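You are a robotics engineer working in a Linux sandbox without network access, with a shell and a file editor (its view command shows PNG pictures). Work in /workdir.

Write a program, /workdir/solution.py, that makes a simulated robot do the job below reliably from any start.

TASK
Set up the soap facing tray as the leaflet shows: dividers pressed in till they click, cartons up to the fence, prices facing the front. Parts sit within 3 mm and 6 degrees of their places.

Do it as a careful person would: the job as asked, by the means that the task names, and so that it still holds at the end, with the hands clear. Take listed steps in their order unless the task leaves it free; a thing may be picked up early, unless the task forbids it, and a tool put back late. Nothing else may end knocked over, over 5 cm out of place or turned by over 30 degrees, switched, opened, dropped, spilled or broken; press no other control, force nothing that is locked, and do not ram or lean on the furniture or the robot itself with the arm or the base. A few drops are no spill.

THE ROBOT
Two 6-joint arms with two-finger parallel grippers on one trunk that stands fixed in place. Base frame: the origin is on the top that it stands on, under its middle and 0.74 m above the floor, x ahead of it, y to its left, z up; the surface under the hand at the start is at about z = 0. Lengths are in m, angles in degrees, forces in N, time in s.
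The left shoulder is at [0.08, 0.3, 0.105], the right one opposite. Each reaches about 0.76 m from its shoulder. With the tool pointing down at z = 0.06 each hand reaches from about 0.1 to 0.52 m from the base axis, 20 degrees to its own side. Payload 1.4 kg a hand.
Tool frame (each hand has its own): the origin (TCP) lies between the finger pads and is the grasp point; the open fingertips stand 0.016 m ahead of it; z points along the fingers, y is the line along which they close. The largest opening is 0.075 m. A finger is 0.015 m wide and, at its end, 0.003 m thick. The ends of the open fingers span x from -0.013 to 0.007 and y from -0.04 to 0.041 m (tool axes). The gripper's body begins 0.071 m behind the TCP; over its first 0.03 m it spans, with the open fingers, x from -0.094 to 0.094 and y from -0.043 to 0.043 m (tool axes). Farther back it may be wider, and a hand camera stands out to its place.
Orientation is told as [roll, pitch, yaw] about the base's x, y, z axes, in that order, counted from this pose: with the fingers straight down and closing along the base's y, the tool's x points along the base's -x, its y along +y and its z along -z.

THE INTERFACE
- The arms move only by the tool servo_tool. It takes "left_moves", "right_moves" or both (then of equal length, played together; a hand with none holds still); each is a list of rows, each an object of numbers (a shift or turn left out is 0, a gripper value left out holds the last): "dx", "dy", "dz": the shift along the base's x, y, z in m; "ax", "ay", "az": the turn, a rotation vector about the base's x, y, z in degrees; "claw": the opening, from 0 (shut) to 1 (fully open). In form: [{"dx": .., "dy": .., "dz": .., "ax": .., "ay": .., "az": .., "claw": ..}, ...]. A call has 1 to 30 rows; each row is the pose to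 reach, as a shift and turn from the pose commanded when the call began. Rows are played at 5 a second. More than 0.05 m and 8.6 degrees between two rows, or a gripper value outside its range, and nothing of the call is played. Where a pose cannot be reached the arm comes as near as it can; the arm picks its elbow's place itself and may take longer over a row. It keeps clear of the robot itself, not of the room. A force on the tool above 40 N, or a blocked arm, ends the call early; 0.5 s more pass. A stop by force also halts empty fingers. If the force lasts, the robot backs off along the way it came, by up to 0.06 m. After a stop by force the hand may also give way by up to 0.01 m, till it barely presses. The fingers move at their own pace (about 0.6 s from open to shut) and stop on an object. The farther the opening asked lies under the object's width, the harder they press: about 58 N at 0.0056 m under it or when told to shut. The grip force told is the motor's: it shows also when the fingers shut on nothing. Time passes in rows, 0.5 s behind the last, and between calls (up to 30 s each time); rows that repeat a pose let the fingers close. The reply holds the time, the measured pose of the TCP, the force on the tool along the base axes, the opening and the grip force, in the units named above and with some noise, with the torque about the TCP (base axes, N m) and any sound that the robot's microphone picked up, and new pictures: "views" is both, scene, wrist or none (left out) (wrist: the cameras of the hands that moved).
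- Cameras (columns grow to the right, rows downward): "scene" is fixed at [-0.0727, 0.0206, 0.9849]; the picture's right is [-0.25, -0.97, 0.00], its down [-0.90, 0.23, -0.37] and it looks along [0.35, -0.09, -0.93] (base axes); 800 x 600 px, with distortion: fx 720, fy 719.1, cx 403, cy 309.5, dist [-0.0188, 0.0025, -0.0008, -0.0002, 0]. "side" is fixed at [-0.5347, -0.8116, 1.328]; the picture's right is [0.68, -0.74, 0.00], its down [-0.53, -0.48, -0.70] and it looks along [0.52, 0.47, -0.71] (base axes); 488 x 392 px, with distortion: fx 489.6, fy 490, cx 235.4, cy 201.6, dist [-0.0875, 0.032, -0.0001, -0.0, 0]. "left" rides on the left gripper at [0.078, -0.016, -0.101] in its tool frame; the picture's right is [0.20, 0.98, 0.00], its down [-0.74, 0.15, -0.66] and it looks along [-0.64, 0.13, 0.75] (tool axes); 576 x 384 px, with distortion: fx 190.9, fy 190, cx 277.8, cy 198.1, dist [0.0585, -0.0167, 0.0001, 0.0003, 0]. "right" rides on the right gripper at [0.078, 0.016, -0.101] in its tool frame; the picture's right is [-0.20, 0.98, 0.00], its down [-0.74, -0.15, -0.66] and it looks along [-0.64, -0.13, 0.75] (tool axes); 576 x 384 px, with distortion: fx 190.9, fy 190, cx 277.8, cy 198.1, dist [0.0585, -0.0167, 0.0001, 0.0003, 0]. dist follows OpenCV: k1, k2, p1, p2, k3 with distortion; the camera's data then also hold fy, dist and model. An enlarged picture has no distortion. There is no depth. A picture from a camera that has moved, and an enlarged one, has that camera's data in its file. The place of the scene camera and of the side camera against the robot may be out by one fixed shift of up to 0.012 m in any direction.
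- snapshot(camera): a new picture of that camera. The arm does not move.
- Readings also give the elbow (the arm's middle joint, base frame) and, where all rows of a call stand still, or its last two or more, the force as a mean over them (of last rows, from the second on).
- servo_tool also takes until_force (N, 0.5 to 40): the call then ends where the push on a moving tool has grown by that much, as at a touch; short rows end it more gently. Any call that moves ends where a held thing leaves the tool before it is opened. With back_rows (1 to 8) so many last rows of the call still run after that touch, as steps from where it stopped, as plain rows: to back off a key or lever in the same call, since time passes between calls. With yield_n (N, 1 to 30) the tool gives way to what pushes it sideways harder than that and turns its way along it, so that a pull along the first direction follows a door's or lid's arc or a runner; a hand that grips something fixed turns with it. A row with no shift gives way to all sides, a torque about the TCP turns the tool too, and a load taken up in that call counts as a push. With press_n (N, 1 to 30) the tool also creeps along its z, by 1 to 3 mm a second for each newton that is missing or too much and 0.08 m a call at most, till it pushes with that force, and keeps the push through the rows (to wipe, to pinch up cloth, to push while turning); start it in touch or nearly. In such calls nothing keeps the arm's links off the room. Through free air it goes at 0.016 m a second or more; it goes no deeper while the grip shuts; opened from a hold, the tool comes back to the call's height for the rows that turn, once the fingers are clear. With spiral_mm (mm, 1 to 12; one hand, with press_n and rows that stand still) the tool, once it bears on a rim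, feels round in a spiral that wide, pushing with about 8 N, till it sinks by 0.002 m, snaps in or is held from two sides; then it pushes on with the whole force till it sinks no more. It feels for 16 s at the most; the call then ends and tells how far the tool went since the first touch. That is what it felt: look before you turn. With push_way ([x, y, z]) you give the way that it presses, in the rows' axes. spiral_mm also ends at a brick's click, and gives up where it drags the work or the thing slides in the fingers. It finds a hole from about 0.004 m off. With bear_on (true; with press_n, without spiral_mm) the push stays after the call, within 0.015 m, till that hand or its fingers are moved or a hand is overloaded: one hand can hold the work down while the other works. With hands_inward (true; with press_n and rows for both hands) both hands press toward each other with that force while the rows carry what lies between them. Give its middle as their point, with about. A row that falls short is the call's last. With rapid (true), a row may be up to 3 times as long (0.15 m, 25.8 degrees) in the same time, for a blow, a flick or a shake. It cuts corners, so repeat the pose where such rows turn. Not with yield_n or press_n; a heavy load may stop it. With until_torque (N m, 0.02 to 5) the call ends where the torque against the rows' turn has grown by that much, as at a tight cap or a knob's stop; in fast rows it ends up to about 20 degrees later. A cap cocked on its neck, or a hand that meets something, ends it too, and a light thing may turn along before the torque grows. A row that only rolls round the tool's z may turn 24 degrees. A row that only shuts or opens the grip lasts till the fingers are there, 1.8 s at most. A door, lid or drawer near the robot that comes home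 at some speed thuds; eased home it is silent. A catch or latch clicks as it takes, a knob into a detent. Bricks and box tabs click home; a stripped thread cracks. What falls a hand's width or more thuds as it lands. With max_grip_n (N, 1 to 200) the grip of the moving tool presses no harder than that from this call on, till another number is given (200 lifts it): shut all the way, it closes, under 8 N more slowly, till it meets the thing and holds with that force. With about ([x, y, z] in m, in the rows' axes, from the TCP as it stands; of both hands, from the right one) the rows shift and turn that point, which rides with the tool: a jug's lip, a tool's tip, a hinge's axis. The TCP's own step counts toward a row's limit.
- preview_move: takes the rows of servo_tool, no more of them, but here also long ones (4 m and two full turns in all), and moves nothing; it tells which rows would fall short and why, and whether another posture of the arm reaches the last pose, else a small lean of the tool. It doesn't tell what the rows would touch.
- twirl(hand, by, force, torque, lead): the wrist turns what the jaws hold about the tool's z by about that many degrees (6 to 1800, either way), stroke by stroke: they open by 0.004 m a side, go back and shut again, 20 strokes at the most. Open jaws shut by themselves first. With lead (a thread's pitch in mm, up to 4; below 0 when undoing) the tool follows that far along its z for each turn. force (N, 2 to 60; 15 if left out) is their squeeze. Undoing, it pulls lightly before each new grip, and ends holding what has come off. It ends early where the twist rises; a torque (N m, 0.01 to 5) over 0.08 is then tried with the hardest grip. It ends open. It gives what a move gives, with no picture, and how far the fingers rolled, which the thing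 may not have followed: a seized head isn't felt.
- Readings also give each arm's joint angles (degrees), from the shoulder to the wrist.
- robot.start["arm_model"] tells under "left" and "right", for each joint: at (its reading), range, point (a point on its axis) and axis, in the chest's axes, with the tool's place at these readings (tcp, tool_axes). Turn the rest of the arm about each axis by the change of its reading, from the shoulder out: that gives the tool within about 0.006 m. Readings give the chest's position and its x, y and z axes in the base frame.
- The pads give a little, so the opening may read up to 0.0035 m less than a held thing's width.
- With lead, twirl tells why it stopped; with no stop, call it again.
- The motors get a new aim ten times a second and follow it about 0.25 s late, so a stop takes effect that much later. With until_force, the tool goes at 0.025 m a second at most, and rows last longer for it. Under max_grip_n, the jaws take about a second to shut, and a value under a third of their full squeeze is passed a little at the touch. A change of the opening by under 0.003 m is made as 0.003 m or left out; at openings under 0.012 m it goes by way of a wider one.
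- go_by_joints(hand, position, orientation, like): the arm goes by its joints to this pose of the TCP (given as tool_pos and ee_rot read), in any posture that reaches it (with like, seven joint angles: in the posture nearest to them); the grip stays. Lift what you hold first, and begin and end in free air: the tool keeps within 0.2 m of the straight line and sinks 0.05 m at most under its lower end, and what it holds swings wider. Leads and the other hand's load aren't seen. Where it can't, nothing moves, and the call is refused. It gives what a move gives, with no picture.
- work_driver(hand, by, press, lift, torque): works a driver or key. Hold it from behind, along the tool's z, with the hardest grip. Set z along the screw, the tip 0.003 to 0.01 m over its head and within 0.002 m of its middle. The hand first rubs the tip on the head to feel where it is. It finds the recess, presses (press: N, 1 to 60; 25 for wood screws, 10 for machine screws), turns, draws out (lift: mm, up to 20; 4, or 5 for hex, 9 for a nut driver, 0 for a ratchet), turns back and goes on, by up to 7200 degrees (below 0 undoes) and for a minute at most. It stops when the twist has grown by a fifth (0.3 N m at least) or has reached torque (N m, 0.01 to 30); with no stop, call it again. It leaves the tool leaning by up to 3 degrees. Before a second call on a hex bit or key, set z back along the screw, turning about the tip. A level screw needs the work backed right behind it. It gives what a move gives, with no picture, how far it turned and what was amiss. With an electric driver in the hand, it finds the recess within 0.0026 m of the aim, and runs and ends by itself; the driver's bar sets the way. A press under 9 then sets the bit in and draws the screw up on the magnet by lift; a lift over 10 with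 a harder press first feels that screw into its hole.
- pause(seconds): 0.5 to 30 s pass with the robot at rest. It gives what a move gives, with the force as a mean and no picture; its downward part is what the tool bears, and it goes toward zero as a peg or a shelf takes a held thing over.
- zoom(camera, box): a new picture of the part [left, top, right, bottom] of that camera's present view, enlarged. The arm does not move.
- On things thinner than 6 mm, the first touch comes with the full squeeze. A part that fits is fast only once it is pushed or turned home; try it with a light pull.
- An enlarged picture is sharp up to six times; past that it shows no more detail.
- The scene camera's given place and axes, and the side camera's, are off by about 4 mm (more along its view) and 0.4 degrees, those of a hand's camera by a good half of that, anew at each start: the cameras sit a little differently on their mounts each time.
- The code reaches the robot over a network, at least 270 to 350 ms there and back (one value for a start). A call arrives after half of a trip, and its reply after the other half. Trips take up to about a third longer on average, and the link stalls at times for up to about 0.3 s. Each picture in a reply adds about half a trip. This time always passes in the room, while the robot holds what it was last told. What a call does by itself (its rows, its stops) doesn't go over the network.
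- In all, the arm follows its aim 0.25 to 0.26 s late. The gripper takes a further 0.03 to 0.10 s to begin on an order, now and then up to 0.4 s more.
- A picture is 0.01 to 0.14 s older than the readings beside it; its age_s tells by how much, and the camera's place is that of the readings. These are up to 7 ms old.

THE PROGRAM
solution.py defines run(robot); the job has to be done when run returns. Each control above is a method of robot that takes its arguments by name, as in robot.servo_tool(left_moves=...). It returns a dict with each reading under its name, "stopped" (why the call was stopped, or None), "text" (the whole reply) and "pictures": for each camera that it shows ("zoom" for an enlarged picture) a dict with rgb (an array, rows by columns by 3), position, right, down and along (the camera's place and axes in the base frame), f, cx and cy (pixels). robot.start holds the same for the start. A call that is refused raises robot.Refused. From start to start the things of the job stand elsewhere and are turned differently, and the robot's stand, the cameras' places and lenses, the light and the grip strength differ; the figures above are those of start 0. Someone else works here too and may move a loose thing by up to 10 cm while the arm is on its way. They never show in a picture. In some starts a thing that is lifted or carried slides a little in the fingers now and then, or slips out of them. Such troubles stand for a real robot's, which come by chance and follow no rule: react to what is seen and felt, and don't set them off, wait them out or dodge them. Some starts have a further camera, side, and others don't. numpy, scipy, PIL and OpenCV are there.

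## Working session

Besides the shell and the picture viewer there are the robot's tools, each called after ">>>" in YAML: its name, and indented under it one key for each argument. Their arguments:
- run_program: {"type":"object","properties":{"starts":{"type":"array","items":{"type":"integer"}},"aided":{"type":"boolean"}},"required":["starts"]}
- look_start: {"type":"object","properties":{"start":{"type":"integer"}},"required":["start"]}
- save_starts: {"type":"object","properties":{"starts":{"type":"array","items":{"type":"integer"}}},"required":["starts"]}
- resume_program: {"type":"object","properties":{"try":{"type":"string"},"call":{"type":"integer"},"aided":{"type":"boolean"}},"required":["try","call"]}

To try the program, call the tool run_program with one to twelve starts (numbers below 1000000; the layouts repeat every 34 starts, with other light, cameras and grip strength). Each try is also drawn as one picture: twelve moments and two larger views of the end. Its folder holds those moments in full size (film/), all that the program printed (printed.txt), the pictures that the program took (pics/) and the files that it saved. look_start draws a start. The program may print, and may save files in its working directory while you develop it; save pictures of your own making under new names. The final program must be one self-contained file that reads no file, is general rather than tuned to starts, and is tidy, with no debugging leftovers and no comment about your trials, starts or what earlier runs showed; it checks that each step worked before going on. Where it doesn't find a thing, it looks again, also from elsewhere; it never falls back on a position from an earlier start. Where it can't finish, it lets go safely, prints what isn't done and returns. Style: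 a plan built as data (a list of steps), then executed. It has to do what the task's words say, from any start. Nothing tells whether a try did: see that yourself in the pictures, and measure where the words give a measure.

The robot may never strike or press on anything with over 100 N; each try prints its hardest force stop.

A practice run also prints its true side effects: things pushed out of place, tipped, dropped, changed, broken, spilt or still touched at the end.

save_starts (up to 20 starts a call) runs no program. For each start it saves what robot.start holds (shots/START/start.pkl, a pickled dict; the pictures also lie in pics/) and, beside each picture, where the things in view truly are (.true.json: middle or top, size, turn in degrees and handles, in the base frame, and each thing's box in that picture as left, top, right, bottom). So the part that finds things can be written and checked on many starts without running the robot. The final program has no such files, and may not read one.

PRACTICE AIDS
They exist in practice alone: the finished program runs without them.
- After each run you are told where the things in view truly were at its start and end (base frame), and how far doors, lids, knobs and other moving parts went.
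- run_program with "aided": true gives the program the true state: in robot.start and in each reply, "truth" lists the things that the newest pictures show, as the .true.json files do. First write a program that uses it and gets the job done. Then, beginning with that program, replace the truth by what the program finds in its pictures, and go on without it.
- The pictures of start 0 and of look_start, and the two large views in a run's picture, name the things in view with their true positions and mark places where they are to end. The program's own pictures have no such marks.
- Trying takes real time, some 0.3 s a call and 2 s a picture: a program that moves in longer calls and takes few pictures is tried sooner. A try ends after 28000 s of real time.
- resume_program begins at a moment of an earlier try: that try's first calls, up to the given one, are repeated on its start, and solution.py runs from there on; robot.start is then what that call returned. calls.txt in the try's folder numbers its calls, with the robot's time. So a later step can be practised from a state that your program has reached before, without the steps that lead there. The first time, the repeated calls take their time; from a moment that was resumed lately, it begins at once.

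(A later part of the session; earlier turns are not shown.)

```bash
cd /workdir; cat src/i_plan.py
```

```text
# ---------------------------------------------------------------- choosing grasps

# Ways to hold a part, in its own axes: the box that is held (mm), the way the fingers close, the way they come in
# (and whether also from the other side), how deep they reach (mm), the places across (mm), and a price.
PLATE, BAR = ((-2, -46, -23), (2, 46, 23)), ((-120, -2, -12.5), (120, 2, 12.5))
PADDLE, LIP = ((-21, 52, -19.3), (21, 57, 27)), ((-13, -57, -27), (13, -50, -16.7))
BLOCK, CLIP = ((-25, -15, -36), (25, 15, 36)), ((-24, -5.2, -15.25), (24, 5.2, 15.25))
HOLDS = {
    "divider": [(PLATE, X, -Z, False, 25, (0, -24, 24), 0), (PLATE, X, Y, True, 24, (0,), 0.5), (PLATE, Z, X, True, 3.7, (0, -22, 22), 0.5)],
    "fence": [(BAR, Y, Z, True, 14, (0, -12, 12, -60, 60), 0), (BAR, Z, Y, True, 3.7, (0, -50, 50), 0.5)],
    "sled": [(PADDLE, X, -Z, False, 22, (0,), 0), (PADDLE, Y, -Z, False, 22, (0,), 0.2), (PADDLE, Y, X, True, 22, (6,), 0.5),
             (PADDLE, X, Y, True, 4.5, (0, 10), 1), (LIP, X, -Z, False, 9.5, (0,), 2.5)],
    "carton": [(BLOCK, X, Z, True, 24, (0,), 0), (BLOCK, Y, Z, True, 24, (0,), 0.1),
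               (BLOCK, X, Y, True, 22, (0, -18, 18), 0.2), (BLOCK, Y, X, True, 24, (0, -18, 18), 0.2)],
    "ticket": [(CLIP, X, Y, True, 8.8, (0, -6, 6), 0), (CLIP, Y, -Z, False, 14, (0,), 0), (CLIP, X, -Z, False, 14, (0,), 0.4),
               (CLIP, Z, Y, True, 8.8, (0, -12, 12), 0.4)]}
FINGER_OUTLINE = np.array([[5.5, 0, 16], [-6, 0, 16], [-26, 0, -8]]) * MM

# The turns that leave a part looking the same, and the ways in which it can be set down on the table.
ALIKE = {"divider": HALF_TURNS[:1], "fence": HALF_TURNS, "carton": HALF_TURNS[:1], "sled": [], "ticket": []}
STABLE = {"divider": [], "fence": [], "carton": [UPRIGHT], "sled": [UPRIGHT], "ticket": [ON_BACK]}
NO_ROUTE = np.inf, None


@lru_cache(maxsize=None)
def grasps(kind, eager):
    """All grasps of a kind of part: the tool's pose in its frame, the width held, the depth and the price.

    Eager ones also lie all along the part, and reach less deep."""
    found = []
    for span, close, inward, either, deep, usual, price in HOLDS[kind]:
        lo, hi = np.array(span) * MM
        across = np.abs(cross(close, inward))
        spare = (hi - lo) @ across / 2 / MM - 8
        holds = [(deep, place, price + 0.008 * abs(place)) for place in usual]
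        holds += [(depth, place, price + 1 + 0.008 * abs(place)) for depth in {deep, min(deep, 9)} if eager
                  for place in np.linspace(-spare, spare, 2 * min(4, round(spare / 13)) + 1) * (spare > 6.5)]
        ways, leans = (inward, -inward)[:1 + either], np.arange(-50, 51, 10) * DEG
        for way, (depth, place, cost), lean, y in product(ways, holds, leans, (close, -close)):
            z = rot(close * lean) @ way
            R = np.array([cross(y, z), y, z]).T
            sunk = depth * MM - (FINGER_OUTLINE @ R.T @ way).max()
            aside = place * MM + (z @ across) / (z @ way) * (sunk - depth * MM / 2)
            at = (lo + hi) / 2 + way * (sunk - (hi - lo) / 2) + across * aside
            found.append((frame(R, at), (hi - lo) @ close, depth * MM, cost))
    return found


class Leg:
    """One hand's share in moving a part: its grasp, how it takes the part, and where it brings it."""

    def __init__(self, arm, part, tool, width, depth):
        self.arm, self.part, self.tool, self.width, self.depth = arm, part, tool, width, depth
        self.gap = self.rise_in = self.rise_out = self.to = self.holder = None
        self.is_last = self.in_place = False


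def opened(width, gap):
    return float(np.clip(width + 2 * gap, 0.012, Arm.FULL))


def cheapest(*routes):
    return min(routes, key=lambda route: route[0], default=NO_ROUTE)


def is_near(pose, seat):
    """Whether a part stands in its seat but for a small shift or turn."""
    d = gap(seat, pose)
    return norm(d[:2]) < 0.012 and abs(d[2]) < 0.002 and norm(d[3:]) < 10 * DEG


class Planner:
    """Finds how to get a part to its goal: in one hand, from hand to hand, or by way of a place to set it down.

    A route is a price and the legs to go next. An eager planner also takes a part where there is hardly room for
    that, and tries every grasp for a way out from there."""

    GAPS, RELEASE = (0.009, 0.0055, 0.0028), 0.0035

    def __init__(self, arms, things, clutter, tried, part, goal, eager=False):
        self.arms, self.clutter, self.tried, self.part, self.eager = arms, clutter, tried, part, eager
        self.things = [t for t in things if t is not part]
        held = [(inv(arm.grip), arm.leg.width, arm.leg.depth, 0) for arm in arms if arm.load is part]
        self.tools, self.widths, self.depths, self.prices = map(np.array, zip(*grasps(part.kind, eager), *held))
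        self.goals = [goal] + [goal @ T for T in ALIKE[part.kind]]
        self.held = bool(held)
        self.in_place = not held and not part.astray and any(is_near(part.pose, g) for g in self.goals)
        self.rise_in, self.rise_out = (0.04, 0.04) if self.in_place else (self.rise(part.pose), self.rise(goal))

    def variant(self, part, goal, without=()):
        return Planner(self.arms, [t for t in self.things if t not in without], self.clutter, self.tried, part, goal)

    def rise(self, pose):
        """How far the part has to go straight up from a pose to be clear of its neighbours."""
        heights = np.arange(0.03, 0.121, 0.006)
        tight = clearances(placed(lifted(pose, heights), part_skin(self.part.name)), self.things, 0.015).min(1) < 0.0135
        return heights[min(np.flatnonzero(tight).max(initial=-1) + 1, len(heights) - 1)]

    def stand(self, arm, pose, rise, gap, among=True):
        """The price of each grasp for coming straight down on the part at a pose; infinite where it cannot be done."""
        prices, tools = np.full(len(self.tools), np.inf), pose @ self.tools
        eager = self.eager and pose is self.part.pose
        some = np.flatnonzero((tools[:, 2, 2] < -np.cos(56 * DEG)) & (np.abs(tools[:, 2, 1]) < (0.75 if eager else 0.42)) & among)
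        if not len(some):
            return prices
        path = lifted(tools[some], np.linspace(0, rise, 4))
        ends, margin = arm.joints(path[:, ::3])
        margin = np.minimum(margin, ends[..., 2] - arm.chain.least[2] - (0 if eager else 10 * DEG)).min(1)
        for width in set(self.widths[some]):
            alike = (self.widths[some] == width) & (margin > 2.5 * DEG)
            points, need = hand_skin(arm.sign, round(opened(width, gap) / MM))
            own = slack(path[alike], points, need, [Thing(self.part.name, pose)], 0.006, False).min(1, initial=1)
            room = slack(path[alike], points, need, self.things + FIXTURES, 0.006).min(1, initial=1)
            room = np.min([room, np.where((some[alike] == len(self.tools) - 1) & self.held, 1, own),
                           own_room(arm, ends[alike], points[points[:, 2] < -0.04]).min(1, initial=1) / 4], axis=0)
            lean = np.arccos(np.clip(-tools[some[alike], 2, 2], -1, 1))
            price = (0.3 * (lean / (30 * DEG)) ** 2 + 1.5 * np.exp(-margin[alike] / (5 * DEG)) + 1.5 * np.exp(-room.clip(0) / (1.5 * MM)) - room.clip(max=0) / MM
                     + self.clutter.price(placed(path[alike, 0], points[::5])))
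            prices[some[alike]] = np.where(room > (-2.5 if eager else -0.3) * MM, price, np.inf)
        return prices

    def failed(self, arm, pose):
        """What each grasp costs more for being like one that has failed this hand at that place."""
        extra = np.zeros(len(self.tools))
        for other, kind, tool in self.tried:
            if other is arm and kind == self.part.kind:
                off = pose @ self.tools - tool
                extra += 1.2 * np.exp(-np.abs(off[:, :3, :3]).sum((1, 2)) ** 2 - (off[:, :3, 3] ** 2).sum(1) / 0.03 ** 2)
        return extra

    def hidden(self, arm, pose):
        """What each grasp costs more for putting the hand's camera so low that the other cartons hide this one."""
        sight = unit(pose[:3, :3] @ self.tools[:, :3, :3] @ arm.mount[:3, 3])
        return 9 * (0.35 - sight[:, 2]).clip(0) * (self.part.kind == "carton")

    @cached_property
    def takes(self):
        """For each arm, gap and grasp: the price of taking the part where it is."""
        if self.held:
            prices = np.where(np.arange(len(self.tools)) == len(self.tools) - 1, 0, np.inf)[None]
            return {arm: prices + (0 if arm.load is self.part else np.inf) for arm in self.arms}
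        takes = {arm: np.array([self.stand(arm, self.part.pose, self.rise_in, gap) + 0.5 * k for k, gap in enumerate(self.GAPS[:2 + self.eager])])
                 + self.prices + self.failed(arm, self.part.pose) for arm in self.arms}
        for arm, prices in takes.items() if self.eager else ():
            for number in np.flatnonzero(prices.min(0) < np.inf):
                prices[:, number] += 0 if self.can_start(self.leg(arm, number)) else np.inf
        return takes

    @cached_property
    def puts(self):
        """For each arm, goal and grasp: the price of putting the part there."""
        return {arm: np.array([self.stand(arm, goal, self.rise_out, self.RELEASE) + self.failed(arm, goal) + self.hidden(arm, goal)
                               + (np.inf if self.in_place and not is_near(self.part.pose, goal) else 0) for goal in self.goals])
                for arm in self.arms}

    def leg(self, arm, number):
        return Leg(arm, self.part, self.tools[number], self.widths[number], self.depths[number])

    def first_leg(self, arm, number):
        leg = self.leg(arm, number)
        leg.gap, leg.rise_in = self.GAPS[self.takes[arm][:, number].argmin()], self.rise_in
        return leg

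    def has_way_out(self, leg, pose, rise):
        """Whether the hand can get up from over the part at this pose, without the part and with it."""
        q = leg.arm.joints(moved(pose @ leg.tool, Z * rise))[0]
        movers = (Mover(leg.arm, self.things + [Thing(self.part.name, pose)], opened(leg.width, self.RELEASE)),
                  Mover(leg.arm, self.things, leg.width, self.part, inv(leg.tool)))
        return all(mover.raised(q) is not None for mover in movers[:2 - self.in_place])

    def can_start(self, leg):
        return self.held or self.has_way_out(leg, self.part.pose, self.rise_in)

    def ends_at_goal(self, leg, number):
        leg.to, leg.rise_out = self.goals[self.puts[leg.arm][:, number].argmin()], self.rise_out
        leg.holder, leg.is_last = next(t for t in self.things if t.name == "tray"), True
        return self.has_way_out(leg, leg.to, leg.rise_out)

    @cached_property
    def direct(self):
        options = sorted((price, k, number) for k, arm in enumerate(self.arms)
                         for number, price in enumerate(self.takes[arm].min(0) + self.puts[arm].min(0)) if price < np.inf)
        for price, k, number in options[:8]:
            leg = self.first_leg(self.arms[k], number)
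            leg.in_place = self.in_place
            if self.can_start(leg) and self.ends_at_goal(leg, number):
                return price, [leg]
        return NO_ROUTE

    # -- by way of a place to set the part down

    def free_poses(self, rests, towards):
        """Ways to set the part on the table with room round it: for each turn, the best few places well apart."""
        spots = np.mgrid[0.13:0.52:0.015, -0.45:0.46:0.015, 0:1].reshape(3, -1).T
        room = np.minimum(clearances(spots + 0.004 * Z, self.things + FIXTURES, 0.05), self.clutter.distance(spots))
        spots, poses = spots[room > 0.026], []
        for rest, yaw in product(resting(self.part.name, *rests) if len(spots) else (), np.arange(0, 360, 30) * DEG):
            pose = turn(Z, yaw) @ rest
            points = spots[:, None] + apply(pose, part_skin(self.part.name)[::3]) * (1, 1, 0) + 0.004 * Z
            room = np.minimum(clearances(points, self.things + FIXTURES, 0.04), self.clutter.distance(points)).min(1)
            worth = np.where(room > 0.014, room - 0.08 * np.linalg.norm(spots[:, :2] - towards, axis=1), -np.inf)
            for _ in range(5):
                if worth.max() > -np.inf:
                    poses.append(moved(pose, spots[worth.argmax()]))
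                    worth[np.linalg.norm(spots - spots[worth.argmax()], axis=1) < 0.09] = -np.inf
        return poses

    def free_slots(self):
        """The poses that the part can have in empty slots, each with its holder."""
        slots = empty_slots(self.part.name, self.things + [self.part, Thing(self.part.name, self.goals[0])])
        return [(pose @ T, holder) for pose, holder in slots for T in [UPRIGHT] + ALIKE[self.part.kind]]

    def set_downs(self, places):
        """For each place that a hand can bring the part to: the price and the leg."""
        takes, routes = [self.takes[arm].min(0) for arm in self.arms], []
        for pose, holder in places:
            prices = np.array([p + self.failed(arm, pose) + self.stand(arm, pose, 0.036, self.RELEASE, p < p.min() + 1.5)
                               for arm, p in zip(self.arms, takes)])
            if prices.min() < np.inf:
                k, number = np.unravel_index(prices.argmin(), prices.shape)
                leg = self.first_leg(self.arms[k], number)
                leg.to, leg.holder = pose, holder
                routes.append((prices.min() + 1.5, [leg]))
        return routes

    def can_set_down(self, leg):
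        leg.rise_out = self.rise(leg.to)
        return self.can_start(leg) and self.has_way_out(leg, leg.to, leg.rise_out)

    @cached_property
    def stations(self):
        poses = self.free_poses(STABLE[self.part.kind], (0.28, self.goals[0][1, 3] / 2))
        return self.set_downs([(pose, None) for pose in poses] + self.free_slots())

    def by_station(self, then):
        """Sets the part down, so that it can go on from there "direct" or "hand_to_hand"."""
        def outlook(pose):
            puts = [self.puts[arm].min(0) for arm in self.arms]
            if then == "direct":
                return min((p + self.prices + self.stand(arm, pose, 0.036, self.GAPS[0], p < p.min() + 0.8)).min() for arm, p in zip(self.arms, puts))
            return min((self.prices + self.stand(arm, pose, 0.036, self.GAPS[0], (self.prices < 0.01) & (p.min() < np.inf))).min() + p.min()
                       for arm, p in zip(self.arms, puts[::-1]))

        best = NO_ROUTE
        options = sorted((price + outlook(legs[0].to), k) for k, (price, legs) in enumerate(self.stations))
        for hope, k in options[:8]:
            price, legs = self.stations[k]
            if hope + (0.3 if then == "direct" else 2.5) < best[0] and self.can_set_down(legs[0]):
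                onward = self.variant(Thing(self.part.name, legs[0].to), self.goals[0])
                best = cheapest(best, (price + getattr(onward, then)[0], legs))
        return best

    def aside(self, rests, avoid=()):
        """Sets the part down anywhere that is well away from some places."""
        places = [(pose, None) for pose in self.free_poses(rests, self.part.place[:2])] + self.free_slots()
        routes = self.set_downs([(pose, holder) for pose, holder in places if all(norm(pose[:2, 3] - p[:2]) > 0.15 for p in avoid)])
        return next((route for route in sorted(routes, key=lambda route: route[0])[:12] if self.can_set_down(route[1][0])), NO_ROUTE)

    def put_away(self):
        """Frees the hand: sets its load down as it usually rests or, failing that, on a side that it can stand on."""
        route = self.aside(STABLE[self.part.kind])
        return route if route[1] else self.aside(SIX_SIDES)

    # -- from hand to hand

    def pair_room(self, giver, a, taker, b):
        """The least room between the two hands, while one comes in and the other backs off."""
        steps = np.array([shift(0, 0, -d) for d in (0, 0.012, 0.025, 0.045)])
        giving, taking = (round(opened(self.widths[k], 0.006) / MM) for k in (a, b))
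        rooms = [slack(self.tools[k] @ steps, *hand_skin(arm.sign, opening), [Thing("hand", self.tools[j], hand_shape(other.sign, span))], 0.012, False)
                 for arm, k, opening, other, j, span in ((taker, b, taking, giver, a, round(self.widths[a] / MM)),
                                                         (giver, a, giving, taker, b, round(self.widths[b] / MM)))]
        return np.min(rooms)

    def meeting(self, giving, taking):
        """The part's pose in the air at which both hands hold it most easily, and its price."""
        rng, best = np.random.default_rng(0), None
        for spread in (None, 0.25, 0.1):
            if spread is None:
                poses = np.tile(np.eye(4), (5000, 1, 1))
                poses[:, :3, :3] = Rotation.from_quat(rng.normal(size=(5000, 4))).as_matrix()
                poses[:, :3, 3] = rng.uniform((0.2, -0.15, 0.11), (0.4, 0.15, 0.22), (5000, 3))
            else:
                poses = np.array([moved(pose, rng.normal(size=6) * spread * (0.1, 0.1, 0.1, 1, 1, 1)) for pose in best for _ in range(100)] + list(best))
            prices = 5 * np.abs(poses[:, 2, 3] - 0.13)
            for leg in (giving, taking):
                q, margin = leg.arm.joints(np.stack([poses @ leg.tool, poses @ leg.tool @ shift(0, 0, -0.05)]))
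                margin = margin.min(0)
                cramped = np.exp(-(margin - 6 * DEG).clip(-0.5) / (8 * DEG))
                prices += cramped + 0.2 * (q[0, :, 4] - np.pi / 2) ** 2 + 0.15 * q[0, :, 3] ** 2
            order = np.argsort(prices)[:25]
            poses, prices = poses[order], prices[order]
            for leg in (giving, taking):
                tools = poses @ leg.tool
                mover = Mover(leg.arm, self.things, leg.width, self.part, inv(leg.tool))
                low = placed(tools, mover.points)[..., 2].min(1)
                prices += 60 * (mover.HIGH - low).clip(0) + 200 * (mover.WIDE - mover.room(leg.arm.joints(tools)[0]))
            best = poses[np.argsort(prices)[:5]]
        giver = giving.arm.body(giving.arm.joints(best[0] @ giving.tool)[0], giving.width)
        q, margin = taking.arm.joints(best[0] @ taking.tool @ shift(0, 0, -0.05))
        apart = Mover(taking.arm, giver, taking.width).room(q[None])[0]
        return best[0], prices.min() if apart > 0.008 and margin > 3 * DEG else np.inf

    @cached_property
    def hand_to_hand(self):
        options = []
        for giver, taker in (self.arms, self.arms[::-1]):
            takes, puts = self.takes[giver].min(0), self.puts[taker].min(0) + self.prices
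            pairs = sorted((takes[a] + puts[b], a, b) for a in np.argsort(takes)[:60] for b in np.argsort(puts)[:60]
                           if takes[a] + puts[b] < np.inf and self.tools[a, :3, 2] @ self.tools[b, :3, 2] < np.cos(65 * DEG))
            for price, a, b in pairs[:120]:
                room = self.pair_room(giver, a, taker, b)
                if room > 0:
                    options.append((price + 2 * np.exp(-room / (3 * MM)) + 1.5, len(options), giver, a, taker, b))
        best, failures = NO_ROUTE, {}
        for price, _, giver, a, taker, b in sorted(options):
            kin = (giver, *np.sign(np.rint(self.tools[[a, b], :3, 1])).ravel())
            if price + 0.5 > best[0] or failures.get(kin, 0) >= 3:
                continue
            failures[kin] = failures.get(kin, 0) + 1
            giving, taking = self.first_leg(giver, a), self.leg(taker, b)
            giving.to, extra = self.meeting(giving, taking)
            if price + extra < best[0] and extra < 4 and self.can_start(giving) and self.ends_at_goal(taking, b):
                best = price + extra, [giving, taking]
        return best

    # -- the choice

    def best(self):
        """The simplest route that is good enough, or else the cheapest."""
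        best = self.direct
        for other, enough in ((lambda: self.by_station("direct"), 3.5), (lambda: self.hand_to_hand, 4.5),
                              (lambda: self.by_station("hand_to_hand"), 6.5)):
            if best[0] > enough and not self.in_place:
                best = cheapest(best, other())
        return best

    def make_room(self, loose):
        """Moves a loose neighbour that keeps the hands from the part."""
        near = sorted((t for t in loose if t in self.things and norm(t.place - self.part.place) < 0.15), key=lambda t: norm(t.place - self.part.place))
        for count in (1, 2, 3):
            options = []
            for group in combinations(near[:4], count):
                freed = self.variant(self.part, self.goals[0], group)
                options.append((min(prices.min() for prices in freed.takes.values()), len(options), freed, group))
            for hope, _, freed, group in sorted(options)[:2]:
                price = freed.best()[0] if hope < 2 else np.inf
                for thing in group if price < np.inf else ():
                    around = Planner(self.arms, self.things + [self.part], self.clutter, self.tried, thing, moved(thing.pose, Z))
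                    extra, legs = around.aside(STABLE[thing.kind], [self.part.place])
                    if legs:
                        return price + count * extra, legs
        return NO_ROUTE

    def route(self, loose):
        best = self.best()
        if best[0] > 6.5 and not self.held and not self.eager:
            best = cheapest(best, self.make_room(loose))
        return self.put_away() if best[0] == np.inf and self.held else best
```

```bash
cd /workdir; cat dev/t_plan2.py; cat runs/035_start177/printed.txt | head -30; ls runs/035_start177; cat runs/035_start188/printed.txt | head -30
```

```text
from t_plan import *
if __name__=='__main__':
  for s in map(int,sys.argv[1:]):
    things,C,arms=load(s); tray=[t for t in things if t.name=='tray'][0]; done=[]; msg=''; t0=time.time(); seat=lambda at:tray.pose@shift(*np.array(at)*MM)
    for stage in PLAN:
      for name,at in sorted(stage,key=lambda st:-np.mean([norm(t.place-seat(st[1])[:3,3]) for t in things if t.name==st[0]]) if len({x[0] for x in stage})==1 else 0):
        goal=seat(at); msg+=' '+name.split()[-1][0]+':'
        for k in range(5):
            free=[t for t in things if t.name==name and t not in done]; loose=[t for t in things if t.kind in HOLDS and t not in done]
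            for P in sorted((Planner(arms,things,C,[],p,goal,e) for p in free for e in (False,True)),key=lambda P:(P.eager,P.eager or P.direct[0],norm(P.part.place-goal[:3,3]))):
                price,legs=P.route(loose)
                if legs: break
            if not legs: msg+='FAIL'; part=P.part; break
            part=legs[0].part
            msg+='EAGER'*P.eager+('('+part.kind+')')*(part is not P.part)+''.join(l.arm.side[0].upper() for l in legs)+f'{price:.1f}'*int(price>3)
            for l in legs: trace(name,l.arm.side,'w',l.width,'gap',l.gap,'rise',l.rise_in,l.rise_out,'tool z',np.round(l.tool[:3,2],2),'at',np.round(l.tool[:3,3]*1000),'to',np.round(l.to[:3,3],3),np.round((l.to@l.tool)[:3,2],2))
            part.pose=legs[-1].to
            if legs[-1].is_last: break
            msg+='>'+(legs[-1].holder.name+'>' if legs[-1].holder else '')
        part.pose=goal; done.append(part)
    print(s,f'{time.time()-t0:.0f}s',msg,flush=True)
At the sled: the sled does not go between its guides.
At the yellow ticket: no hand can bring the yellow ticket to its place.
At the yellow ticket: no hand can bring the yellow ticket to its place.
At the yellow ticket: no hand can bring the yellow ticket to its place.
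At the yellow ticket: no hand can bring the yellow ticket to its place.
At the yellow ticket: no hand can bring the yellow ticket to its place.
At the yellow ticket: no hand can bring the yellow ticket to its place.
At the yellow ticket: no hand can bring the yellow ticket to its place.
At the yellow ticket: no hand can bring the yellow ticket to its place.
At the yellow ticket: no hand can bring the yellow ticket to its place.
At the yellow ticket: no hand can bring the yellow ticket to its place.
At the yellow ticket: no hand can bring the yellow ticket to its place.
At the yellow ticket: no hand can bring the yellow ticket to its place.
At the yellow ticket: no hand can bring the yellow ticket to its place.
At the yellow ticket: no hand can bring the yellow ticket to its place.
At the yellow ticket: no hand can bring the yellow ticket to its place.
At the yellow ticket: no hand can bring the yellow ticket to its place.
At the yellow ticket: no hand can bring the yellow ticket to its place.
At the yellow ticket: no hand can bring the yellow ticket to its place.
Giving up: the yellow ticket cannot be brought to its place.
Not done: the yellow ticket at (70, -49.4, 40) mm on the tray.
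Not done: the pink carton at (-70, -27.8, 50) mm on the tray.
Not done: the green carton at (0, -27.8, 50) mm on the tray.
Not done: the yellow carton at (70, -27.8, 50) mm on the tray.
Not done: the pink carton at (-70, 3.2, 50) mm on the tray.
Not done: the green carton at (0, 3.2, 50) mm on the tray.
Not done: the yellow carton at (70, 3.2, 50) mm on the tray.
calls.txt
film
film.png
pics
printed.txt
solution.py
At the pink carton: the left arm was stopped: stopped in row 6 (left hand): the held thing left the tool; the commanded pose is now the measured one.
The pink carton has slipped out of the left hand.
At the fence: no hand can bring the fence to its place.
At the fence: no hand can bring the fence to its place.
At the fence: no hand can bring the fence to its place.
At the fence: no hand can bring the fence to its place.
At the fence: no hand can bring the fence to its place.
At the fence: no hand can bring the fence to its place.
At the fence: no hand can bring the fence to its place.
At the fence: no hand can bring the fence to its place.
At the fence: no hand can bring the fence to its place.
At the fence: no hand can bring the fence to its place.
At the fence: no hand can bring the fence to its place.
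At the fence: no hand can bring the fence to its place.
At the fence: no hand can bring the fence to its place.
At the fence: no hand can bring the fence to its place.
At the fence: no hand can bring the fence to its place.
At the fence: no hand can bring the fence to its place.
At the fence: no hand can bring the fence to its place.
Giving up: the fence cannot be brought to its place.
Not done: the fence at (0, -49.4, 27.5) mm on the tray.
Not done: the green carton at (0, -27.8, 50) mm on the tray.
Not done: the yellow carton at (70, -27.8, 50) mm on the tray.
Not done: the pink carton at (-70, 3.2, 50) mm on the tray.
Not done: the green carton at (0, 3.2, 50) mm on the tray.
Not done: the yellow carton at (70, 3.2, 50) mm on the tray.
```

```bash
cd /workdir; cat dev/t_plan.py; cat dev/head.py; cat build.sh; cat runs/035_start177/calls.txt | tail -70 | head -40; ls runs/035_start177/pics | tail -5
```

```text
from lib import *
import os
def park(a): return a.chain.solve(shift(.06,.3*a.sign,0)@turn(Z,105*DEG*a.sign)@frame(rot(Y*-30*DEG)@TOOL_DOWN,[.25,0,.25]))
def load(s):
    L,cl=pickle.load(open(f'/workdir/parked/w{s}.pkl','rb')); things=[Thing(n,p) for n,p in L]; C=Clutter()
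    if cl: C.__dict__.update(cl)
    arms=[Arm(None,start(s),h) for h in('left','right')]; rng=np.random.default_rng(int(os.environ.get('SEED',0))*100+s)
    for a in arms:
        a.q=park(a)
        if 'SEED' in os.environ: a.offset.state[:10]=rng.normal(size=10)*Offset.SPREAD[:10]
    return things,C,arms
if __name__=='__main__':
  for s in map(int,sys.argv[1:]):
    things,C,arms=load(s); tray=[t for t in things if t.name=='tray'][0]; done=[]; msg=''; t0=time.time(); seat=lambda at:tray.pose@shift(*np.array(at)*MM)
    for stage in PLAN:
      for name,at in sorted(stage,key=lambda st:-np.mean([norm(t.place-seat(st[1])[:3,3]) for t in things if t.name==st[0]]) if len({x[0] for x in stage})==1 else 0):
        goal=seat(at); msg+=' '+name.split()[-1][0]+':'
        for k in range(5):
            free=[t for t in things if t.name==name and t not in done]; loose=[t for t in things if t.kind in HOLDS and t not in done]
            for P in sorted((Planner(arms,things,C,[],p,goal) for p in free),key=lambda P:(P.direct[0],norm(P.part.place-goal[:3,3]))):
                price,legs=P.route(loose)
                if legs: break
            if not legs: msg+='FAIL'; part=P.part; break
            part=legs[0].part
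            msg+=('('+part.kind+')')*(part is not P.part)+''.join(l.arm.side[0].upper() for l in legs)+f'{price:.1f}'*int(price>3)
            for l in legs: trace(name,l.arm.side,'w',l.width,'gap',l.gap,'rise',l.rise_in,l.rise_out,'tool z',np.round(l.tool[:3,2],2),'at',np.round(l.tool[:3,3]*1000),'to',np.round(l.to[:3,3],3),np.round((l.to@l.tool)[:3,2],2))
            part.pose=legs[-1].to
            if legs[-1].is_last: break
            msg+='>'+(legs[-1].holder.name+'>' if legs[-1].holder else '')
        part.pose=goal; done.append(part)
    print(s,f'{time.time()-t0:.0f}s',msg,flush=True)
import pickle as _pk, time as _tm, os as _os
SCORES=[]; _N=[0,0]; _TRUTH=[[]]; _T0=_tm.time()
np.set_printoptions(linewidth=200,suppress=True)
def trace(*a):
    with open('trace.txt','a') as f: print(f'[{_N[0]}]',*a,file=f)
def logcall(name,args,reply):
    _N[0]+=1
    if reply.get('truth'):
        _TRUTH[0]=reply['truth']; _os.makedirs('cases',exist_ok=True); _pk.dump(reply['truth'],open(f'cases/{_N[0]}.truth','wb'))
    with open('texts.txt','a') as f: print(_N[0],name,{k:(v if not k.endswith('moves') else len(v)) for k,v in args.items()},reply['text'].replace('\n',' | '),file=f)
    if 'heard' in reply['text']: trace('HEARD',reply['text'].partition('heard:')[2].split('\n')[0])
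    if reply['stopped']: trace('STOPPED',reply['stopped'])
def _overlay(view,things,chosen,im=None,col=(0,255,0)):
    im=view.rgb[...,::-1].copy() if im is None else im
    for u in Edges(view,things,chosen,pitch=3).uv: im[int(round(u[1])),int(round(u[0]))]=col
    return im
def _truth_error(rig,part):
    T=_TRUTH[0]
    if isinstance(T,dict): T=T.get('things',T)
    try:
        tr=[t for t in T if 'base' in t['name']]
        c=[t for t in T if t['name'].split()[-1]==part.kind]
        if not tr or not c: return ''
        P=shift(*tr[0]['centre'][:2],0)@turn(Z,tr[0]['yaw']*DEG)
        mine=apply(inv(rig.tray.pose),part.place)
        yaw=turn(Z,heading(rig.tray.pose[:3,0])); P=shift(*tr[0]['centre'][:2],0)@yaw
        t=min(c,key=lambda t:norm(apply(inv(P),t['centre'])-mine))
        true=apply(inv(P),t['centre'])
        return f" true {np.round(true*1000,1)} tilt {t['tilt']} est-true {np.round((mine-true)*1000,1)}" if norm(mine-true)<0.03 else ''
    except Exception as e: return repr(e)
def loglook(rig,arm,view,things,fit,seen):
    _os.makedirs('looks',exist_ok=True); cv2.imwrite(f'looks/{_N[0]:04d}.jpg',_overlay(view,things,fit.chosen),[cv2.IMWRITE_JPEG_QUALITY,92,cv2.IMWRITE_JPEG_SAMPLING_FACTOR,cv2.IMWRITE_JPEG_SAMPLING_FACTOR_444])
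    k=(1e3,)*3+(57.3,)*3; main=fit.chosen[-1]
    trace('look',arm.side[0],'OK' if seen else 'FAILED',' '.join(f'{t.kind[:3]}:{fit.share(t):.2f}/{fit.count.get(t,0)}' for t in fit.chosen),'hand',np.round(fit.freedoms[-1].change*k,1),*(['grip' if arm.load else 'part',np.round(fit.freedoms[-2].change*k,1)] if len(fit.freedoms)>1 else []),_truth_error(rig,main))
_OFF=[0]
_ARMKEYS='q aim mount ahead behind opening parked in_step shut unsure grip first_grip force torque'.split()
def _state(J):
    T=J.world.things; ix=lambda t: T.index(t) if t in T else None
    return dict(things=[(t.name,t.pose,t.doubt,t.astray) for t in T],eye=J.eye.pose,table=J.scene.table,steps=J.steps,fast=J.world.fast,groups=J.world.groups,tried=[(J.arms.index(a),k,p) for a,k,p in J.tried],
        arms=[dict({k:getattr(a,k) for k in _ARMKEYS},load=ix(a.load),leg=a.leg and (a.leg.tool,a.leg.width,a.leg.depth),offset=(a.offset.state,a.offset.cover,a.offset.last)) for a in J.arms])
def save_state(J):
    _os.makedirs('states',exist_ok=True)
    if not _os.path.exists('states/start.pkl'): _pk.dump(dict(J.robot.start),open('states/start.pkl','wb'))
    _pk.dump(dict(_state(J),clutter=(J.clutter.height.astype(np.float32),J.clutter.away),backdrop=J.world.backdrop and {k:v.astype(np.float16) for k,v in J.world.backdrop.items()}),open(f'states/{_N[0]}.pkl','wb'))
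def save_case(J,arm,target,doubt,zoom):
    if _OFF[0]: return
    _os.makedirs('cases',exist_ok=True)
    _pk.dump(dict(_state(J),arm=J.arms.index(arm),target=target and J.world.things.index(target),doubt=doubt,zoom=zoom),open(f'cases/{_N[0]+1}.pkl','wb'))
class _Shim:
    def __init__(self,robot,start): self.__dict__.update(robot=robot,start=start)
    def __getattr__(self,k): return getattr(self.robot,k)
def load_state(robot,run,call,kind='states'):
    d=f'/workdir/runs/{run}/states'; S=_pk.load(open(f'{d}/../{kind}/{call}.pkl','rb')); J=Job(_Shim(robot,_pk.load(open(f'{d}/start.pkl','rb'))))
    T=J.world.things=[Thing(*t[:2]) for t in S['things']]; J.eye.pose=S['eye']; J.scene.table=S.get('table',J.scene.table); J.clutter.height,J.clutter.away=S.get('clutter',(J.clutter.height,J.clutter.away)); J.S=S; J.world.backdrop={k:v.astype(np.float32) for k,v in (S.get('backdrop') or {}).items()}; J.steps=S['steps']; J.world.fast=S['fast']; J.world.groups=S['groups']; J.tried=[(J.arms[a],k,p) for a,k,p in S['tried']]
    for t,s in zip(T,S['things']): t.doubt=s[2]; t.astray=len(s)>3 and s[3]
    for a,D in zip(J.arms,S['arms']):
        for k in _ARMKEYS: setattr(a,k,D.get(k,False))
        a.load=None if D['load'] is None else T[D['load']]; a.offset.state,a.offset.cover,a.offset.last=D['offset']; a.leg=D['leg'] and Leg(a,a.load,*D['leg'])
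    _N[0]=call
    return J
def seat_error(world,part):
    class R: tray=world.named('tray')[0] if world.named('tray') else None
    return _truth_error(R,part) if R.tray and part is not R.tray else ''
#!/bin/bash
cd /workdir; cat src/*.py dev/head.py $@ > solution.py; python -m py_compile solution.py
718 1350.3 s servo_tool
719 1351.6 s servo_tool
720 1353.7 s servo_tool
721 1355.8 s servo_tool
722 1356.8 s servo_tool
723 1358.3 s servo_tool
724 1359.5 s servo_tool
725 1360.8 s servo_tool
726 1363.1 s servo_tool
727 1365.0 s servo_tool
728 1366.9 s servo_tool
729 1373.8 s servo_tool
730 1375.0 s servo_tool
731 1375.4 s snapshot
732 1375.9 s zoom
733 1377.0 s zoom
734 1383.1 s snapshot
735 1383.7 s zoom
736 1384.7 s zoom
737 1390.8 s snapshot
738 1391.4 s zoom
739 1392.4 s zoom
740 1398.5 s snapshot
741 1399.1 s zoom
742 1400.2 s zoom
743 1405.9 s snapshot
744 1406.5 s zoom
745 1407.5 s zoom
746 1413.0 s snapshot
747 1413.5 s zoom
748 1414.6 s zoom
749 1420.1 s snapshot
750 1420.7 s zoom
751 1421.6 s zoom
752 1427.0 s snapshot
753 1427.5 s zoom
754 1428.5 s zoom
755 1433.9 s snapshot
756 1434.4 s zoom
757 1435.4 s zoom
837_scene.png
838_zoom.json
838_zoom.png
839_zoom.json
839_zoom.png
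```

```bash
cd /workdir; cat src/k_rig.py
```

```text
# ---------------------------------------------------------------- seeing and getting about

class Rig:
    """The two arms and the cameras, with what they know of the table."""

    GRIP_DOUBT = np.array([1.1 * MM, 0.4 * MM, 0.9 * MM, 0.4 * DEG, 0.9 * DEG, 0.4 * DEG])
    SLIP_DOUBT = np.array([4 * MM, 0.3 * MM, 4 * MM, 0.3 * DEG, 6 * DEG, 0.3 * DEG])

    def __init__(self, robot):
        self.robot, self.world, self.clutter, self.clicked = robot, World(), Clutter(), False
        self.visits = Counter()
        self.arms = [Arm(self.call, robot.start, side) for side in ("left", "right")]
        self.scene = Camera(self.call, "scene", robot.start["pictures"]["scene"], lambda view: self.eye.pose)
        self.eye = Thing("eye", self.scene.whole.given, FIXTURES[0].shape)

    def call(self, name, **arguments):
        try:
            reply = getattr(self.robot, name)(**arguments)
        except self.robot.Refused as refusal:
            raise Trouble(f"{name} was refused: {refusal}") from refusal
        logcall(name, arguments, reply)  #DBG
        self.clicked |= any(sound in reply["text"].partition("heard:")[2] for sound in ("snap", "click"))
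        for arm in self.arms:
            arm.read(reply)
        return reply

    @property
    def tray(self):
        return self.world.named("tray")[0]

    def other(self, arm):
        return self.arms[arm is self.arms[0]]

    def bodies(self):
        """The robot's own parts as things. Loads are brought to where their hands are."""
        for arm in self.arms:
            if arm.load:
                arm.load.pose = arm.pose @ arm.grip
        return [thing for arm in self.arms for thing in arm.body()]

    # -- moving

    def mover(self, arm, opening=None):
        self.bodies()
        things = [t for t in self.world.things if t is not arm.load] + self.other(arm).body()
        return Mover(arm, things, max(arm.opening, opening or 0), arm.load, arm.grip)

    def swing(self, arm, q, opening=None):
        if np.abs(q - arm.q).max() > 1.5 * DEG or opening is not None:
            arm.follow(np.linspace(arm.q, q, 12), opening=opening)

    def rise(self, arm):
        """Takes the hand up to where it can travel; out of a tight place, by stages."""
        for _ in range(4):
            mover = self.mover(arm)
            q = mover.raised(arm.q, spare=3.5 * MM)
            if q is not None:
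                break
            self.swing(arm, mover.way_out(arm.q))
        else:
            raise Trouble(f"the {arm.side} hand finds no way up")
        self.swing(arm, q)
        if not arm.in_step:
            arm.jump(q)

    def back_off(self, arm):
        """Takes a hand straight out of a tight place: upwards or, if it is empty, along its fingers."""
        mover, options = self.mover(arm), []
        for way in [Z] + [-arm.pose[:3, 2]] * (arm.load is None):
            poses = np.array([moved(arm.pose, way * d) for d in np.arange(0, 0.091, 0.01)])
            q, margin = arm.joints(poses)
            room = mover.room(q[:1 + np.cumprod(margin[1:] > -DEG).sum()])
            last = min([*np.flatnonzero(room > 0.008), len(room) - 1])
            options.append((room[:last + 1].min() + min(room[last], 0.008) + 0.001 * way[2], last, poses[last]))
        _, last, pose = max(options, key=lambda option: option[0])
        if last:
            arm.line(pose, free=False)

    def travel(self, arm, q, opening=None):
        """Goes up and across to a high posture."""
        self.rise(arm)
        for posture in self.mover(arm, opening).way(arm.q, q):
            self.swing(arm, posture, opening)

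    def come_over(self, arm, T, opening=None):
        """Travels to high above a pose."""
        q, margin = arm.joints(T)
        q = self.mover(arm, opening).raised(q, spare=3.5 * MM) if margin > 0 else None
        if q is None:
            raise Trouble(f"the {arm.side} hand cannot come over its goal")
        self.travel(arm, q, opening)

    def come_down(self, arm, T):
        q, margin = arm.joints(T)
        if margin < -DEG or not self.mover(arm).is_clear(arm.q, q, spare=4 * MM):
            raise Trouble(f"the {arm.side} hand has no free way down")
        self.swing(arm, q)

    def rest_posture(self, arm):
        """Out of the scene camera's way; but a load stays over the table."""
        foot, swing = arm.chain.points[0] * (1, 1, 0), (30 if arm.load else 105) * DEG * arm.sign
        return arm.chain.solve(shift(*foot) @ turn(Z, swing) @ frame(rot(-30 * DEG * Y) @ TOOL_DOWN, (0.25, 0, 0.25)))

    def park(self, arm):
        if not arm.parked:
            self.travel(arm, self.rest_posture(arm))
            arm.parked = True

    # -- the hand cameras

    def look(self, arm, target=None, doubt=None, zoom=2.2, enough=0.4):
        """Learns from a hand picture where the hand and its load are; and the target, if its place has a doubt.

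        Tells whether the picture shows enough of the edges of the load and the target."""
        save_case(self, arm, target, doubt, zoom)  #DBG
        cover, grip = arm.offset.expect(arm.q), arm.grip
        self.bodies()
        held, targets = [arm.load] * bool(arm.load), [target] * bool(target)
        spots = corners_of(held + targets)
        near = np.linalg.norm(spots - arm.pose[:3, 3], axis=1)
        spots = spots[near < near.min() + 0.11]
        view = arm.camera.close_up(np.vstack([spots + d for d in (-0.008, 0.008)]), zoom, anew=True)
        arm.grip = arm.first_grip
        hand = self.bodies()[2 * self.arms.index(arm)]
        things = self.world.things + [hand] + self.other(arm).body()
        marks = [t for t in self.world.things if t not in (*held, target, self.other(arm).load) and t.name != "leaflet"
                 and view.inside(view.project(t.corners)[0]).mean() > (0.1 if t.name == "tray" else 0.3)]
        marks = sorted(marks, key=lambda t: (t.name != "tray", norm(t.place - hand.place)))[:4]
        freedoms = [flat_freedom([t], t.doubt, t.doubt / norm(t.shape.hi[:2]), 0.3 * MM) for t in marks if t.name != "tray"]
        freedoms += [Freedom(targets, shift(*target.place), doubt)] if doubt is not None else []
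        freedoms += [Freedom(held, hand.pose, self.SLIP_DOUBT if arm.unsure else self.GRIP_DOUBT)] if held else []
        freedoms += [Freedom([view, hand] + held, shift(*hand.place), cover)]
        fit = Fit([view], things, marks + targets + held, freedoms, tries=10, hops=25 * (np.trace(cover[:3, :3]) > 0.01 ** 2))
        shares = [self.check_rest(t, view, [other for other in things if other is not t], fit.share(t)) for t in targets]
        shares += [self.check_grip(t, view, things, hand, grip, fit.share(t)) for t in held]
        loglook(self, arm, view, things, fit, min(shares) > enough)  #DBG
        if min(shares) <= enough:
            fit.undo()
            arm.grip = grip
            return False
        for t in marks:
            t.pose = fit.before.get(t, t.pose)
        if doubt is not None:
            target.doubt = min(target.doubt, 0.8 * MM)
        arm.offset.learn(hand.pose, fit.doubt(freedoms[-1]))
        if held:
            arm.grip = inv(hand.pose) @ arm.load.pose
        return True

    def check_rest(self, part, view, around, share):
        """Lets a part that lies on the table lean on something if that fits clearly better.

        Gives the share of its edges that show."""
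        if part.astray:
            return best_fit(view, around, part, ASTRAY_DOUBT)
        if share < 0.8 and part.kind in HOLDS and part.corners[:, 2].min() < 3 * MM:
            leans = [Thing(part.name, moved(part.pose, np.r_[3 * MM * Z, rot(Z * way * DEG) @ X * 15 * DEG])) for way in range(0, 360, 60)]
            shares = []
            for lean in leans:
                for _ in range(2):
                    fit = Fit([view], around + [lean], [lean], [Freedom([lean], shift(*lean.place), ASTRAY_DOUBT)], 6)
                shares.append(fit.share(lean))
            best = leans[np.argmax(shares)].pose
            trace('   leans?', round(share, 2), np.round(shares, 2), np.round(gap(part.pose, best) * (1e3, 1e3, 1e3, 57, 57, 57), 1))  #DBG
            if max(shares) > max(share + 0.15, 0.7) and norm(gap(part.pose, best)[3:5]) > 6 * DEG:
                part.pose, part.astray = best, True
                return max(shares)
        return share

    def check_grip(self, load, view, things, hand, grip, share):
        """Lets a load lie otherwise between the pads if that fits clearly better.

        Gives the share of its edges that show."""
        fitted, pinch = load.pose, hand.pose @ shift(*PADS.mean(0))
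        swung = [pinch @ turn(Y, angle * DEG) @ inv(pinch) @ fitted for angle in (-15, 15, -30, 30) if share <= 0.5]
        options = []
        for k, pose in enumerate([hand.pose @ grip] + swung):
            load.pose = pose
            for _ in range(1 + bool(k)):
                fit = Fit([view], things, [load], [Freedom([load], hand.pose, self.SLIP_DOUBT)], tries=12)
            held = clearances(apply(hand.pose, PADS), [load], 0.01).min() < 2.5 * MM
            options.append((fit.share(load) * held - 0.04 * bool(k), k, load.pose))
        best, _, pose = max(options)
        trace('   slip?', round(share, 2), np.round([o[0] for o in options], 2), np.round(gap(UPRIGHT, inv(fitted) @ pose) * (1e3, 1e3, 1e3, 57, 57, 57), 1))  #DBG
        slid = best > max(share + 0.15, 0.55)
        trace('SLID') if slid else 0  #DBG
        load.pose = pose if slid else fitted
        return best if slid else share

    def must_see(self, arm, target=None, doubt=None):
        """Looks, and once more with a wider view and wider doubts if it has to.

        A hand that keeps failing may have lost its bearings."""
        seen = self.look(arm, target, doubt) or self.look(arm, target, None if doubt is None else 10 * doubt, zoom=1.4)
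        arm.blanks = 0 if seen else arm.blanks + 1
        if arm.blanks >= 2:
            arm.offset.cover = np.diag(Offset.SPREAD ** 2)
        if not seen:
            self.world.suspects.add(target)
            names = " and the ".join(t.name for t in (arm.load, target) if t)
            raise Trouble(f"the {arm.side} camera does not show the {names} as expected")

    def fit_mount(self, arm, views):
        """Finds how the camera sits on the hand, from the outline of the open fingers."""
        fingers = Thing("fingers", shift(0, 0, 1), Shape([s for side in SIDES for s in finger_solids(side, arm.opening, 0)]))
        for view in views:
            view.pose = fingers.pose @ arm.given_mount
        fit = Fit(views, [fingers], [fingers], [Freedom(views, views[0].pose, [2 * MM] * 3 + [0.25 * DEG] * 3)], tries=10)
        trace('mount', arm.side, round(fit.share(fingers), 2), np.round(gap(arm.given_mount, inv(fingers.pose) @ views[0].pose) * 1000, 1))  #DBG
        if fit.share(fingers) > 0.3:
            arm.mount = inv(fingers.pose) @ views[0].pose

    # -- the scene camera

    def level(self):
        """Finds the scene camera's height and tilt from the sizes that known things have in its pictures."""
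        views = [view for _, _, view in self.scene.kept]
        things = [t for t in self.world.things if t.name != "leaflet"]
        freedoms = [flat_freedom([t], 0.004, 0.01) for t in things]
        tilt = Freedom(views + [self.eye], shift(*self.tray.place), (0, 0, 0.012, 0.5 * DEG, 0.5 * DEG, 0))
        for _ in range(2):
            Fit(views, self.world.things + self.bodies(), things, freedoms + [tilt], pitch=8, reach=5)
            trace('level', np.round(tilt.change * 1000, 1))  #DBG
            freedoms = [flat_freedom([t], 0.004, 0.01) for t in things]
            tilt = Freedom(views + [self.eye], shift(*self.tray.place), (0, 0, 0.006, 0.3 * DEG, 0.3 * DEG, 0))

    def survey(self):
        """With the arms out of the way: checks the things' places, and searches for those that have none."""
        view, bodies = self.scene.shot(), self.bodies()
        self.world.review(self.scene, view, bodies, [arm.load for arm in self.arms])
        if not self.world.is_complete():
            survey = self.world.search(self.scene, view, bodies)
            self.world.note_backdrop(survey)
            self.clutter = Clutter(survey)

    def sight_along(self, arm):
        """Finds where along its length the fence is held. The hand's camera looks along it and cannot tell that."""
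        fence, around = arm.load, [t for t in self.world.things if t is not arm.load] + self.bodies()
        view = self.scene.close_up(corners_of([fence, self.tray]), anew=True)
        across = Freedom([fence], fence.pose, (0, MM, 0.5 * MM, 0, 0.3 * DEG, 0.5 * DEG))
        fit = Fit([view], around + [fence], [fence, self.tray], [across, Freedom([view], shift(*self.tray.place), (MM, MM, 0, 0, 0, 0.2 * DEG))], 10)
        thought = fence.pose
        if align_ends(view, around, fence):
            arm.grip, arm.first_grip = (grip @ inv(thought) @ fence.pose for grip in (arm.grip, arm.first_grip))
        trace('along', round(fit.share(fence), 2), round(fit.share(self.tray), 2), np.round((inv(thought) @ fence.pose)[:3, 3] * 1000, 1))  #DBG
        fit.undo()

    def lookout(self, arm, place, lean, roll):
        """The posture with the hand high over a place, or as near to it as it can come."""
        out = (place - arm.chain.points[0]) * (1, 1, 0)
        place = place - unit(out) * max(0, norm(out) - 0.4)
        turned = turn(Z, heading(out)) @ turn(Y, -lean * DEG) @ turn(Z, roll * DEG) @ frame(TOOL_DOWN)
        return arm.joints(shift(*place) @ turned)[0]

    def search_below(self, arm):
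        known = list(self.world.things)
        self.world.search(arm.camera, arm.camera.shot().from_above(), self.bodies())
        for thing in set(self.world.things) - set(known):
            thing.doubt = 5 * MM

    def look_for(self, name, count=1):
        """Goes from lookout to lookout until so many things of this name have been found; to each twice at the most.

        It begins near the thing's last place. The scene camera looks first: it now sees what the parked arm hid."""
        last = next((t.place for t in self.world.forgotten[::-1] if t.name == name), np.array([0.15, 0, 0]))
        while len(self.world.named(name)) < count:
            posts = [(arm, self.lookout(arm, np.array([x, y * arm.sign, 0.2]), 18, roll * arm.sign)) for (x, y, roll), arm in product(LOOKOUTS, self.arms)]
            sights = [apply(arm.offset.pose(q) @ arm.mount, 0.3 * Z) for arm, q in posts]
            k = int(np.argmin([self.visits[name, k] + 0.5 * norm(sight - last) for k, sight in enumerate(sights)]))
            if self.visits[name, k] >= 2:
                raise Trouble(f"the {name} is nowhere in sight")
            self.visits[name, k] += 1
            arm, q = posts[k]
            self.park(self.other(arm))
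            self.travel(arm, q, None if arm.load else Arm.FULL)
            self.world.search(self.scene, self.scene.shot(), self.bodies())
            if len(self.world.named(name)) < count:
                self.search_below(arm)

    def begin(self):
        """Clears the view, finds the things, and lets each hand camera find its bearings on the tray."""
        for arm in self.arms:
            arm.jump(arm.chain.solve(moved(arm.pose, (-0.04, 0, 0.09, 0, -25 * DEG, 0))))
            self.fit_mount(arm, [arm.camera.close_up(apply(arm.pose, FINGERTIPS), anew=True)])
            self.swing(arm, self.rest_posture(arm))
            arm.parked = True
        self.survey()
        self.look_for("tray")
        self.level()
        for arm in self.arms:
            self.park(self.other(arm))
            for ahead, aside, height, lean, roll in BEARINGS:
                self.travel(arm, self.lookout(arm, self.tray.place + (ahead, aside * arm.sign, height), lean, roll), Arm.FULL)
                self.look(arm, self.tray, zoom=1.3, enough=0.7)


# Where a hand goes to search the table (x, y, roll), and to see the tray (its offsets from the tray, lean, roll).
LOOKOUTS = [(0.35, 0.4, 0), (0.33, 0.15, 0), (0.33, 0.3, 90), (0.33, 0.3, -90), (0.22, 0.1, -100), (0.24, 0.42, 100)]
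BEARINGS = [(-0.06, 0.03, 0.2, 25, 0), (-0.05, 0.07, 0.16, 20, 40), (-0.03, 0, 0.15, 25, -35)]
PADS = np.array([[x, 0, z] for x, z in ((-5, 15), (5, 15), (0, 8), (-10, 0), (5, 0))]) * MM
FINGERTIPS = np.array([[x, y, z] for x, z in ((6, 18), (-50, -32), (8, -32)) for y in (-52, 52)]) * MM
```

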